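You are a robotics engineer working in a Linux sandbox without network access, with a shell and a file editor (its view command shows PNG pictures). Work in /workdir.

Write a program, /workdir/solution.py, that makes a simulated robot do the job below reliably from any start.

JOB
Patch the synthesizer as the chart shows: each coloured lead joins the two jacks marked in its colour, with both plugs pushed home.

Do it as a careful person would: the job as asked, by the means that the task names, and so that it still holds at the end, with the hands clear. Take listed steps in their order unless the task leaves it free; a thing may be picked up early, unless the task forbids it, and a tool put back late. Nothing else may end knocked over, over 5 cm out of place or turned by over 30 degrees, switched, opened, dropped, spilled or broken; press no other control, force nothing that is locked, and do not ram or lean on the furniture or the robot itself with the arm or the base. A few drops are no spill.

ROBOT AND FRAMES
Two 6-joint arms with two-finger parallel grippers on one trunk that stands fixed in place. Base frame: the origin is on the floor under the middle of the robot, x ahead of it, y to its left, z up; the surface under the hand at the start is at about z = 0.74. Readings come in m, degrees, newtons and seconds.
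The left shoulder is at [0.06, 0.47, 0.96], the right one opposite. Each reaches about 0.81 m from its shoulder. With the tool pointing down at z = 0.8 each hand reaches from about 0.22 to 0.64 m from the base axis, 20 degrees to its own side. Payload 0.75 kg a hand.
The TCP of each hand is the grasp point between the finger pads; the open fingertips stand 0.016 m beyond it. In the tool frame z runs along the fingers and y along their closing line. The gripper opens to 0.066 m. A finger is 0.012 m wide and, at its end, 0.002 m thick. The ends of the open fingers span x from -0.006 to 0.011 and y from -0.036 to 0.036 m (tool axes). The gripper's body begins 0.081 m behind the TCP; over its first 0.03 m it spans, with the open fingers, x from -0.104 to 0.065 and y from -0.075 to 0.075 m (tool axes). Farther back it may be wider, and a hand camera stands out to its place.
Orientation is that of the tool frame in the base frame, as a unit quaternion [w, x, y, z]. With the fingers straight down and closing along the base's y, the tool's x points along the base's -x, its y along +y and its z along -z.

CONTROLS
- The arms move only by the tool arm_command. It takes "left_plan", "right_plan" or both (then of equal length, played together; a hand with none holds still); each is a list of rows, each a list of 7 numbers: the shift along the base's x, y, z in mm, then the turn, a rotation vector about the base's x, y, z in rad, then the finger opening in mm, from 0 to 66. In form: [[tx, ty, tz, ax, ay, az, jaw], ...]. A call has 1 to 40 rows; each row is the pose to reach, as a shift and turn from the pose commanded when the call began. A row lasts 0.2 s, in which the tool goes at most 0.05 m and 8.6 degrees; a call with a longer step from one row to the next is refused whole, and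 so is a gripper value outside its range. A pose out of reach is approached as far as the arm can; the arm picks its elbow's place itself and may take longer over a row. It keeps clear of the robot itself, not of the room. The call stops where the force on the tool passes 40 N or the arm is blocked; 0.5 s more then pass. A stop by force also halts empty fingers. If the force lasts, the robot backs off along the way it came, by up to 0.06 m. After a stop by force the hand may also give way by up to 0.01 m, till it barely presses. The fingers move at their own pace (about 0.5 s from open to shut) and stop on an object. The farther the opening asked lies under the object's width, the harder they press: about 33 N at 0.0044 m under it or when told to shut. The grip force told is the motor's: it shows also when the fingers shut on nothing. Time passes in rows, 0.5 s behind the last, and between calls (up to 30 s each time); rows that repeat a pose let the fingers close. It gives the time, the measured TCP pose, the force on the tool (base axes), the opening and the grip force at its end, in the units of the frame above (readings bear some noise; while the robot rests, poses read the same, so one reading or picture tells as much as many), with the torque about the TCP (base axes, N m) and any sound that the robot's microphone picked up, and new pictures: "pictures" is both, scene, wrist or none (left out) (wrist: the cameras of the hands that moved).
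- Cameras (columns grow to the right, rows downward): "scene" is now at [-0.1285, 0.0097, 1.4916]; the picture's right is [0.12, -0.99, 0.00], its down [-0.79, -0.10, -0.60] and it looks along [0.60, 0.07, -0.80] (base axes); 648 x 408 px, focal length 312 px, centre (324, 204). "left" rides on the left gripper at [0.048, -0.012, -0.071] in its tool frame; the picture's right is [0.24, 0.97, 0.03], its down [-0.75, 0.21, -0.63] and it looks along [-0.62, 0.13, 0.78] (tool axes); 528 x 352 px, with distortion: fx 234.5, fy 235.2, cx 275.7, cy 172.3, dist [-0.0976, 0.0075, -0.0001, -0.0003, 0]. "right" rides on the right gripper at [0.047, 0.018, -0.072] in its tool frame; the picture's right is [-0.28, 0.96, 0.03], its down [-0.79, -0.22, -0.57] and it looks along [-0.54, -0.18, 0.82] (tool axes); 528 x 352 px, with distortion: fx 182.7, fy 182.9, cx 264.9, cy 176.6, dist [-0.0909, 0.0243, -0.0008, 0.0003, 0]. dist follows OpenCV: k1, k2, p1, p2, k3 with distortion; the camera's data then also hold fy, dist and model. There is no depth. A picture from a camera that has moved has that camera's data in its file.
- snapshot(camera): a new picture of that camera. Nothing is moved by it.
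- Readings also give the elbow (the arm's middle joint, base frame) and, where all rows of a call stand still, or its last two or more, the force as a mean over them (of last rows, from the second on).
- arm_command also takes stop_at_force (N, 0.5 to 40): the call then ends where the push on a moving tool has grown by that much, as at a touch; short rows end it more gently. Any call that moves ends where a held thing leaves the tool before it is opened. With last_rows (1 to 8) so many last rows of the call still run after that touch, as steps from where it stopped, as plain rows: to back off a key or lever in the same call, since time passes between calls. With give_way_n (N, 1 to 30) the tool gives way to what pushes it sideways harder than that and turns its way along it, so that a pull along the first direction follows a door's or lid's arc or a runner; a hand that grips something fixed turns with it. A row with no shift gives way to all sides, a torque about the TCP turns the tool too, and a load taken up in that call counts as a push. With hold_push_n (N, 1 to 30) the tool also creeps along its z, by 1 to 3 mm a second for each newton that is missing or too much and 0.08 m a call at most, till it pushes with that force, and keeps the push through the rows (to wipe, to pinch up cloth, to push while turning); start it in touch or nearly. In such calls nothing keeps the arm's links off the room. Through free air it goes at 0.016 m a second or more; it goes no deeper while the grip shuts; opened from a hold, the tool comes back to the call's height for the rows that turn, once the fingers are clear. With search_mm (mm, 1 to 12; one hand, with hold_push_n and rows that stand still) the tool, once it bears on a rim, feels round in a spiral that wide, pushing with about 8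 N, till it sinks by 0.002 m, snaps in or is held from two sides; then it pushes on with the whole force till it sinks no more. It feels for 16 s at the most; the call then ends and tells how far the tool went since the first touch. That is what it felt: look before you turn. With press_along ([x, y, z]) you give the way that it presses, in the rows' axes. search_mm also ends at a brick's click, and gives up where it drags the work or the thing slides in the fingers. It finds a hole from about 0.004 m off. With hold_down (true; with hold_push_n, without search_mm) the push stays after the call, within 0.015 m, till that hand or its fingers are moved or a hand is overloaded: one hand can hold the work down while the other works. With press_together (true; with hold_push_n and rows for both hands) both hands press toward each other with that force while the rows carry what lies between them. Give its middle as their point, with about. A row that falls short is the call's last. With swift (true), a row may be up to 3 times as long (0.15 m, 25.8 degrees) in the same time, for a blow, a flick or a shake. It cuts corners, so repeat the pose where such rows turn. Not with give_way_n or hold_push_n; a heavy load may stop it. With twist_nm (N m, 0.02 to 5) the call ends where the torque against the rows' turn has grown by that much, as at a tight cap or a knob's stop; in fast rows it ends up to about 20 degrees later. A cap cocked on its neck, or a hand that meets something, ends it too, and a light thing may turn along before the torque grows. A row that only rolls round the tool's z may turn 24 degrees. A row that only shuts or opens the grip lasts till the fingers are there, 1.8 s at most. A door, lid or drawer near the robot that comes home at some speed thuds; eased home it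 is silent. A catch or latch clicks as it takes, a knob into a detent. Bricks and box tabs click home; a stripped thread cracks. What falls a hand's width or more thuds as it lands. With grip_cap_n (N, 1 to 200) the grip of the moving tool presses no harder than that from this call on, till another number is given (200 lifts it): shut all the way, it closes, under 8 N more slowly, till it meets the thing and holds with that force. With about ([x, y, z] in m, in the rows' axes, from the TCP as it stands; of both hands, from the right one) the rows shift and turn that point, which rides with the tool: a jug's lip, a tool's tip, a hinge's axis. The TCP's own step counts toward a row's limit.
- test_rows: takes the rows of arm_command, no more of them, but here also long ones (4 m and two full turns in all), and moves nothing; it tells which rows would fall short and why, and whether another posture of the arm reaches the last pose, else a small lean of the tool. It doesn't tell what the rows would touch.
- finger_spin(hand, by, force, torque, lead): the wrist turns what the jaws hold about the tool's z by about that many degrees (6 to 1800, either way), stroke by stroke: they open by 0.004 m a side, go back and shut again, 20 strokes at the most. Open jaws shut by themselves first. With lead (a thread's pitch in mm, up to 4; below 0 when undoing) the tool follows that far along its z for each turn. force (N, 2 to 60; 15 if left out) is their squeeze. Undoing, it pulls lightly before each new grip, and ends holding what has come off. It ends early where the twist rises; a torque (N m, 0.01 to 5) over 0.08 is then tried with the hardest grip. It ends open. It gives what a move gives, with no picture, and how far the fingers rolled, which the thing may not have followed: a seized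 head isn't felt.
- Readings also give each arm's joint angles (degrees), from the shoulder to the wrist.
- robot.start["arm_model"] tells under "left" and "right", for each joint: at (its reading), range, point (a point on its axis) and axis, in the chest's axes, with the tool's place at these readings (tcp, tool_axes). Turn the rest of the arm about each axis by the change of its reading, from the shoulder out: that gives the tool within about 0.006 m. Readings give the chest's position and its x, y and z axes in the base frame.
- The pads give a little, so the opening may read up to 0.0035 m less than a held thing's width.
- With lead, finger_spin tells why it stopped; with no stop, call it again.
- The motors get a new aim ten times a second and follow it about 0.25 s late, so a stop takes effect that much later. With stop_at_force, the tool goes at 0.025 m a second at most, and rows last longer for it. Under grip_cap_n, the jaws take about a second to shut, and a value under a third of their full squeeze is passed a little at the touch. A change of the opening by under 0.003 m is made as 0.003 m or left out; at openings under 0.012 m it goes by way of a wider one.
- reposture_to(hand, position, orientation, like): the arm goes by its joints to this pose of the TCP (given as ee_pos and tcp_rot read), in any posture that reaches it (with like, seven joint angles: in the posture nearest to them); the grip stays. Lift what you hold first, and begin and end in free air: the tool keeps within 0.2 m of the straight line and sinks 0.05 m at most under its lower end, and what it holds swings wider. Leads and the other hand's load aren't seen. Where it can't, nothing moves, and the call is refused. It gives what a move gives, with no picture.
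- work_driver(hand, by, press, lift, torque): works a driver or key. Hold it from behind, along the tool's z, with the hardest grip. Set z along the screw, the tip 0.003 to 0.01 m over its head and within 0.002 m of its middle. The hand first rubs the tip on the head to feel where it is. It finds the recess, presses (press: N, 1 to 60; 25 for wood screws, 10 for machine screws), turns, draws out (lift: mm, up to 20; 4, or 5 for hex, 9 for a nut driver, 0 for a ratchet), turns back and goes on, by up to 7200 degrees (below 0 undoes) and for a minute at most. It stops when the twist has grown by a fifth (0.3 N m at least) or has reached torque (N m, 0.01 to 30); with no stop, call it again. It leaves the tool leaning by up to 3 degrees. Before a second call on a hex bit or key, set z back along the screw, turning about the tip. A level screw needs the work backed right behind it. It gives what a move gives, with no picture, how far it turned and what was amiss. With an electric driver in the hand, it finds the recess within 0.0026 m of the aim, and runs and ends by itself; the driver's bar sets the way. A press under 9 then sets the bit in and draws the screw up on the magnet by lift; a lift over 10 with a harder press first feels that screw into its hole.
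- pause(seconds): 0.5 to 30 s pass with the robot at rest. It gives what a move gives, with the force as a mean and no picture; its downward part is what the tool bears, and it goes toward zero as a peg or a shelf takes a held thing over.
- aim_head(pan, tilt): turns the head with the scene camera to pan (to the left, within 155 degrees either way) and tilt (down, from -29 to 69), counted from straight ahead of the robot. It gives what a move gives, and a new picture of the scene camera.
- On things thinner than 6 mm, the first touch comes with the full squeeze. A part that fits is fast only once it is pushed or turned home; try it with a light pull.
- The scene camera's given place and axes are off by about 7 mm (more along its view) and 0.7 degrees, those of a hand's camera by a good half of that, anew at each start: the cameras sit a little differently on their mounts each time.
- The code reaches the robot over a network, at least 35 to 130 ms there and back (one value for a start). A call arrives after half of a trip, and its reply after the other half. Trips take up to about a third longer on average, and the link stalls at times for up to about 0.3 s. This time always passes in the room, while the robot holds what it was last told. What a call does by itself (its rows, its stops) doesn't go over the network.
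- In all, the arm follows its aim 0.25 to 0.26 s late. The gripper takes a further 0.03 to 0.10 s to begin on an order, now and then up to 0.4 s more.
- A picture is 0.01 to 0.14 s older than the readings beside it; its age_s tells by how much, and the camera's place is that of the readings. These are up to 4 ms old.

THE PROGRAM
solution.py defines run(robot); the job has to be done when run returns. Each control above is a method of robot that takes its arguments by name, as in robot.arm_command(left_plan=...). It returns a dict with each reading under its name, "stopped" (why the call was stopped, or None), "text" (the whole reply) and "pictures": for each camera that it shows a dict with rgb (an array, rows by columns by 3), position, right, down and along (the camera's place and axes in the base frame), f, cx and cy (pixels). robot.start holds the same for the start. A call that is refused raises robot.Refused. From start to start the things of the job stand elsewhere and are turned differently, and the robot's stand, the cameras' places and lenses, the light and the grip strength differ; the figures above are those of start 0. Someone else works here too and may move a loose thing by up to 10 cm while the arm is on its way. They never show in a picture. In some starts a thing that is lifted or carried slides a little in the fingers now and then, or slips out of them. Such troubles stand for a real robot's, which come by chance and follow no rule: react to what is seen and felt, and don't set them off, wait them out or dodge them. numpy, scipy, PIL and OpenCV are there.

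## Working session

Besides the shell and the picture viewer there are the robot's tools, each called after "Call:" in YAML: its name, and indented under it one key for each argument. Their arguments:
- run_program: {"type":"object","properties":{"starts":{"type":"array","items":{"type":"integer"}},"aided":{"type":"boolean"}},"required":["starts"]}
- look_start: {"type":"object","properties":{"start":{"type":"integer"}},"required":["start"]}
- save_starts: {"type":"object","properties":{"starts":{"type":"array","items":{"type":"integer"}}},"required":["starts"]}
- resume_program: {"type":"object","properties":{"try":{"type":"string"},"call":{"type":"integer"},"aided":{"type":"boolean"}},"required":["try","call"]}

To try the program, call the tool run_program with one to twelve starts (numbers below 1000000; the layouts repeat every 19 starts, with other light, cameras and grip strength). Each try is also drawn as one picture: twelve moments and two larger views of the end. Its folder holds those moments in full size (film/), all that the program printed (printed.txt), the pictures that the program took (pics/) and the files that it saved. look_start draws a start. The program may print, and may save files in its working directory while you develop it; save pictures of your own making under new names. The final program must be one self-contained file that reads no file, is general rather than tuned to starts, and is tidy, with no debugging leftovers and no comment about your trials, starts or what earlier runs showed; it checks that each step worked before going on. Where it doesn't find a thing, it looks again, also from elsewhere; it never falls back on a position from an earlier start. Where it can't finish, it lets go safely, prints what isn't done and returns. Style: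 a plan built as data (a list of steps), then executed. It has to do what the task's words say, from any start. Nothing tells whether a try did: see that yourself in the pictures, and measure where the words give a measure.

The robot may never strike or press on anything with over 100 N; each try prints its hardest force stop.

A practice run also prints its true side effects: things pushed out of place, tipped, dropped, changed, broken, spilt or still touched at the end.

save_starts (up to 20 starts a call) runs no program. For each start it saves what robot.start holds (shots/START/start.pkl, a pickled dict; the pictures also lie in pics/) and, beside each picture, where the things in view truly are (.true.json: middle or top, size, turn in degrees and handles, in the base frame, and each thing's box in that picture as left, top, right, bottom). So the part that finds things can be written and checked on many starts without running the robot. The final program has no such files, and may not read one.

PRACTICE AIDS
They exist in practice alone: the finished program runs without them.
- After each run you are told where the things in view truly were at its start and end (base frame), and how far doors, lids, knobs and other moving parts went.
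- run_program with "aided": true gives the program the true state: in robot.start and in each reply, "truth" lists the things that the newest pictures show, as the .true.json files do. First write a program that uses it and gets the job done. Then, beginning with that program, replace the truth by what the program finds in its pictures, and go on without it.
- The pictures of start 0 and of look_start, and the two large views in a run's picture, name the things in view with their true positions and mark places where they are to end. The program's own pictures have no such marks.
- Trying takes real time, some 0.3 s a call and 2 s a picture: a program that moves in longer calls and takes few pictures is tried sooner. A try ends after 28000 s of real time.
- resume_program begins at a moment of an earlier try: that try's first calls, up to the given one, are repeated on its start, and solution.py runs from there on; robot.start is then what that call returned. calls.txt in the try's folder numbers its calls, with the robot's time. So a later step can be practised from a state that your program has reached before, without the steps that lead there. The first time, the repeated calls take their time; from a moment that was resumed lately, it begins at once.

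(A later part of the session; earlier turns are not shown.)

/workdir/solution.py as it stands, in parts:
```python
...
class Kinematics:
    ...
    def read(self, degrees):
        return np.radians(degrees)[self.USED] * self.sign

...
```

View /workdir/v/a.png

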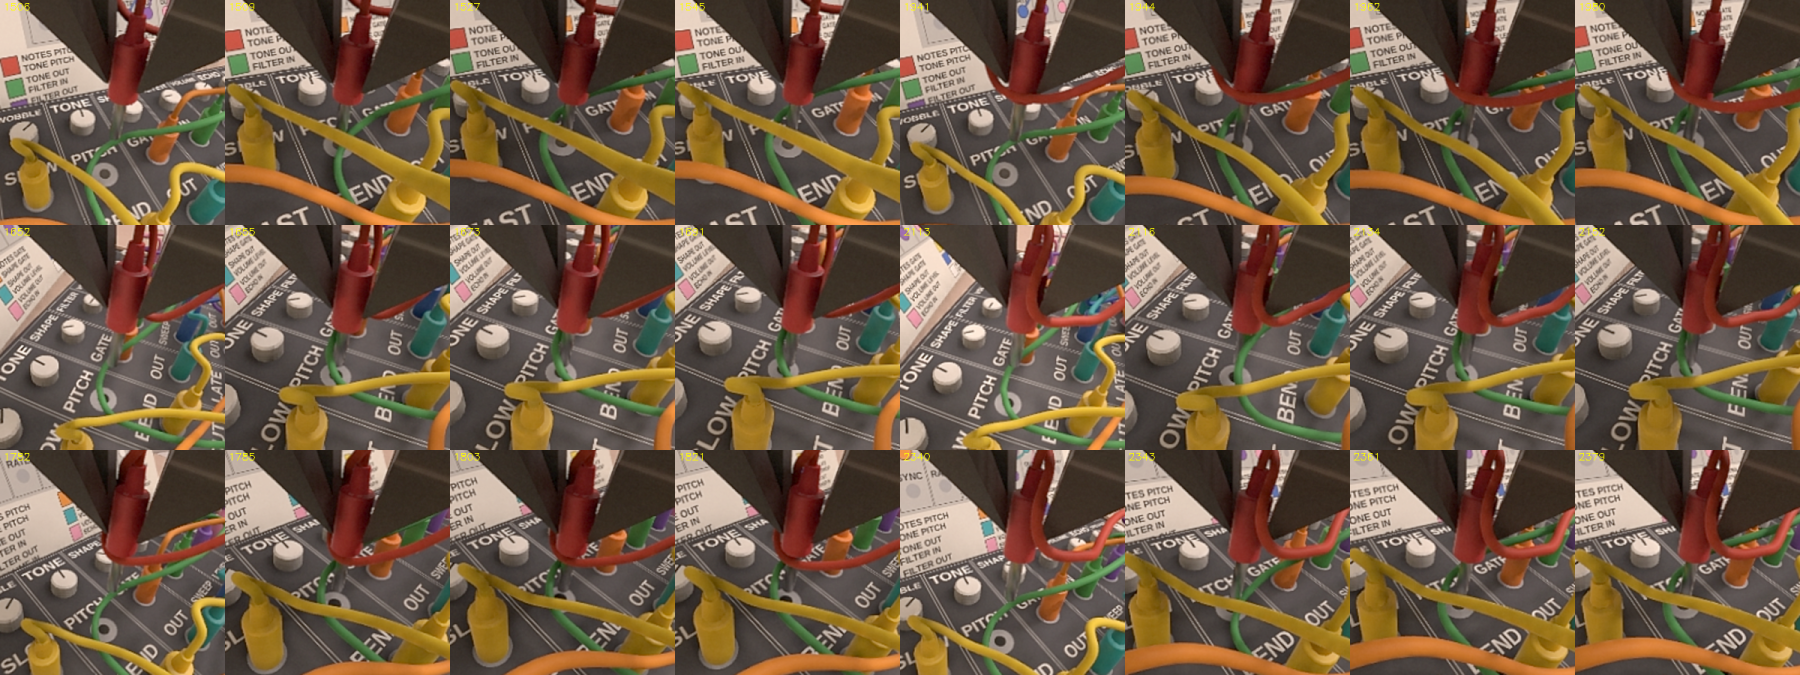

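```bash
cd /workdir && cmp solution.py runs/051_start204/solution.py && echo "same as tested" && python -c "import ast;ast.parse(open('solution.py').read())" && grep -n "^import\|^from" solution.py; echo "-- file access / leftovers:"; grep -n -i "open(\|pickle\|imwrite\|imread\|np.load\|np.save\|truth\|debug\|todo\|trial" solution.py; echo "-- prints:"; grep -n "print(" solution.py; head -16 solution.py
```

```text
same as tested
7:from collections import Counter, namedtuple
9:import cv2
10:import numpy as np
11:from scipy.ndimage import maximum_filter
12:from scipy.optimize import linear_sum_assignment
13:from scipy.spatial.transform import Rotation
-- file access / leftovers:
130:    trials = np.vstack([centres, centres[np.arange(count) % len(centres)] + DICE.normal(size=(count, len(spread))) * spread])
132:        best = trials[np.argsort(cost(trials))[:10]]
134:        trials = np.vstack([best, np.repeat(best, 15, axis=0) + steps * spread * shrink])
135:    costs = cost(trials)
136:    return trials[np.argmin(costs)], float(costs.min())
395:                trial, strain, _ = fit_camera(view, jacks[which], pixels[rings], doubt, 1.0)
396:                which, rings = pair_rings(trial, jacks, pixels, limit)
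401:                best = merit, trial
404:    trial = best[1]
405:    pixels, _ = ring_candidates(trial, panel, size, 0.005, 0.68)
408:    which, rings = pair_rings(trial, jacks, pixels, 0.004)
410:        trial = fit_camera(view, jacks[which], pixels[rings], doubt)[0]
411:        misses = length(trial.project(jacks[which]) - pixels[rings])
413:            return trial, which, pixels[rings]
-- prints:
32:        print("Trouble:", trouble)
2395:        print("Not done: no lead is patched")
2406:            print("Not done: the %s lead is not home in both its jacks" % step.colour)
"""Patch the synthesizer as its chart shows.

The robot measures the panel, and its own errors, by the jacks and reads the chart. That gives the plan: one step for
each lead. In a step one hand, the worker, plugs in. The other, the helper, hands it the plugs by their pins, keeps the
cable off the jack, and lays the finished loop clear of the jacks that are still needed.
"""
from collections import Counter, namedtuple

import cv2
import numpy as np
from scipy.ndimage import maximum_filter
from scipy.optimize import linear_sum_assignment
from scipy.spatial.transform import Rotation

# ---------------------------------------------------------------------------------------------- geometry
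```

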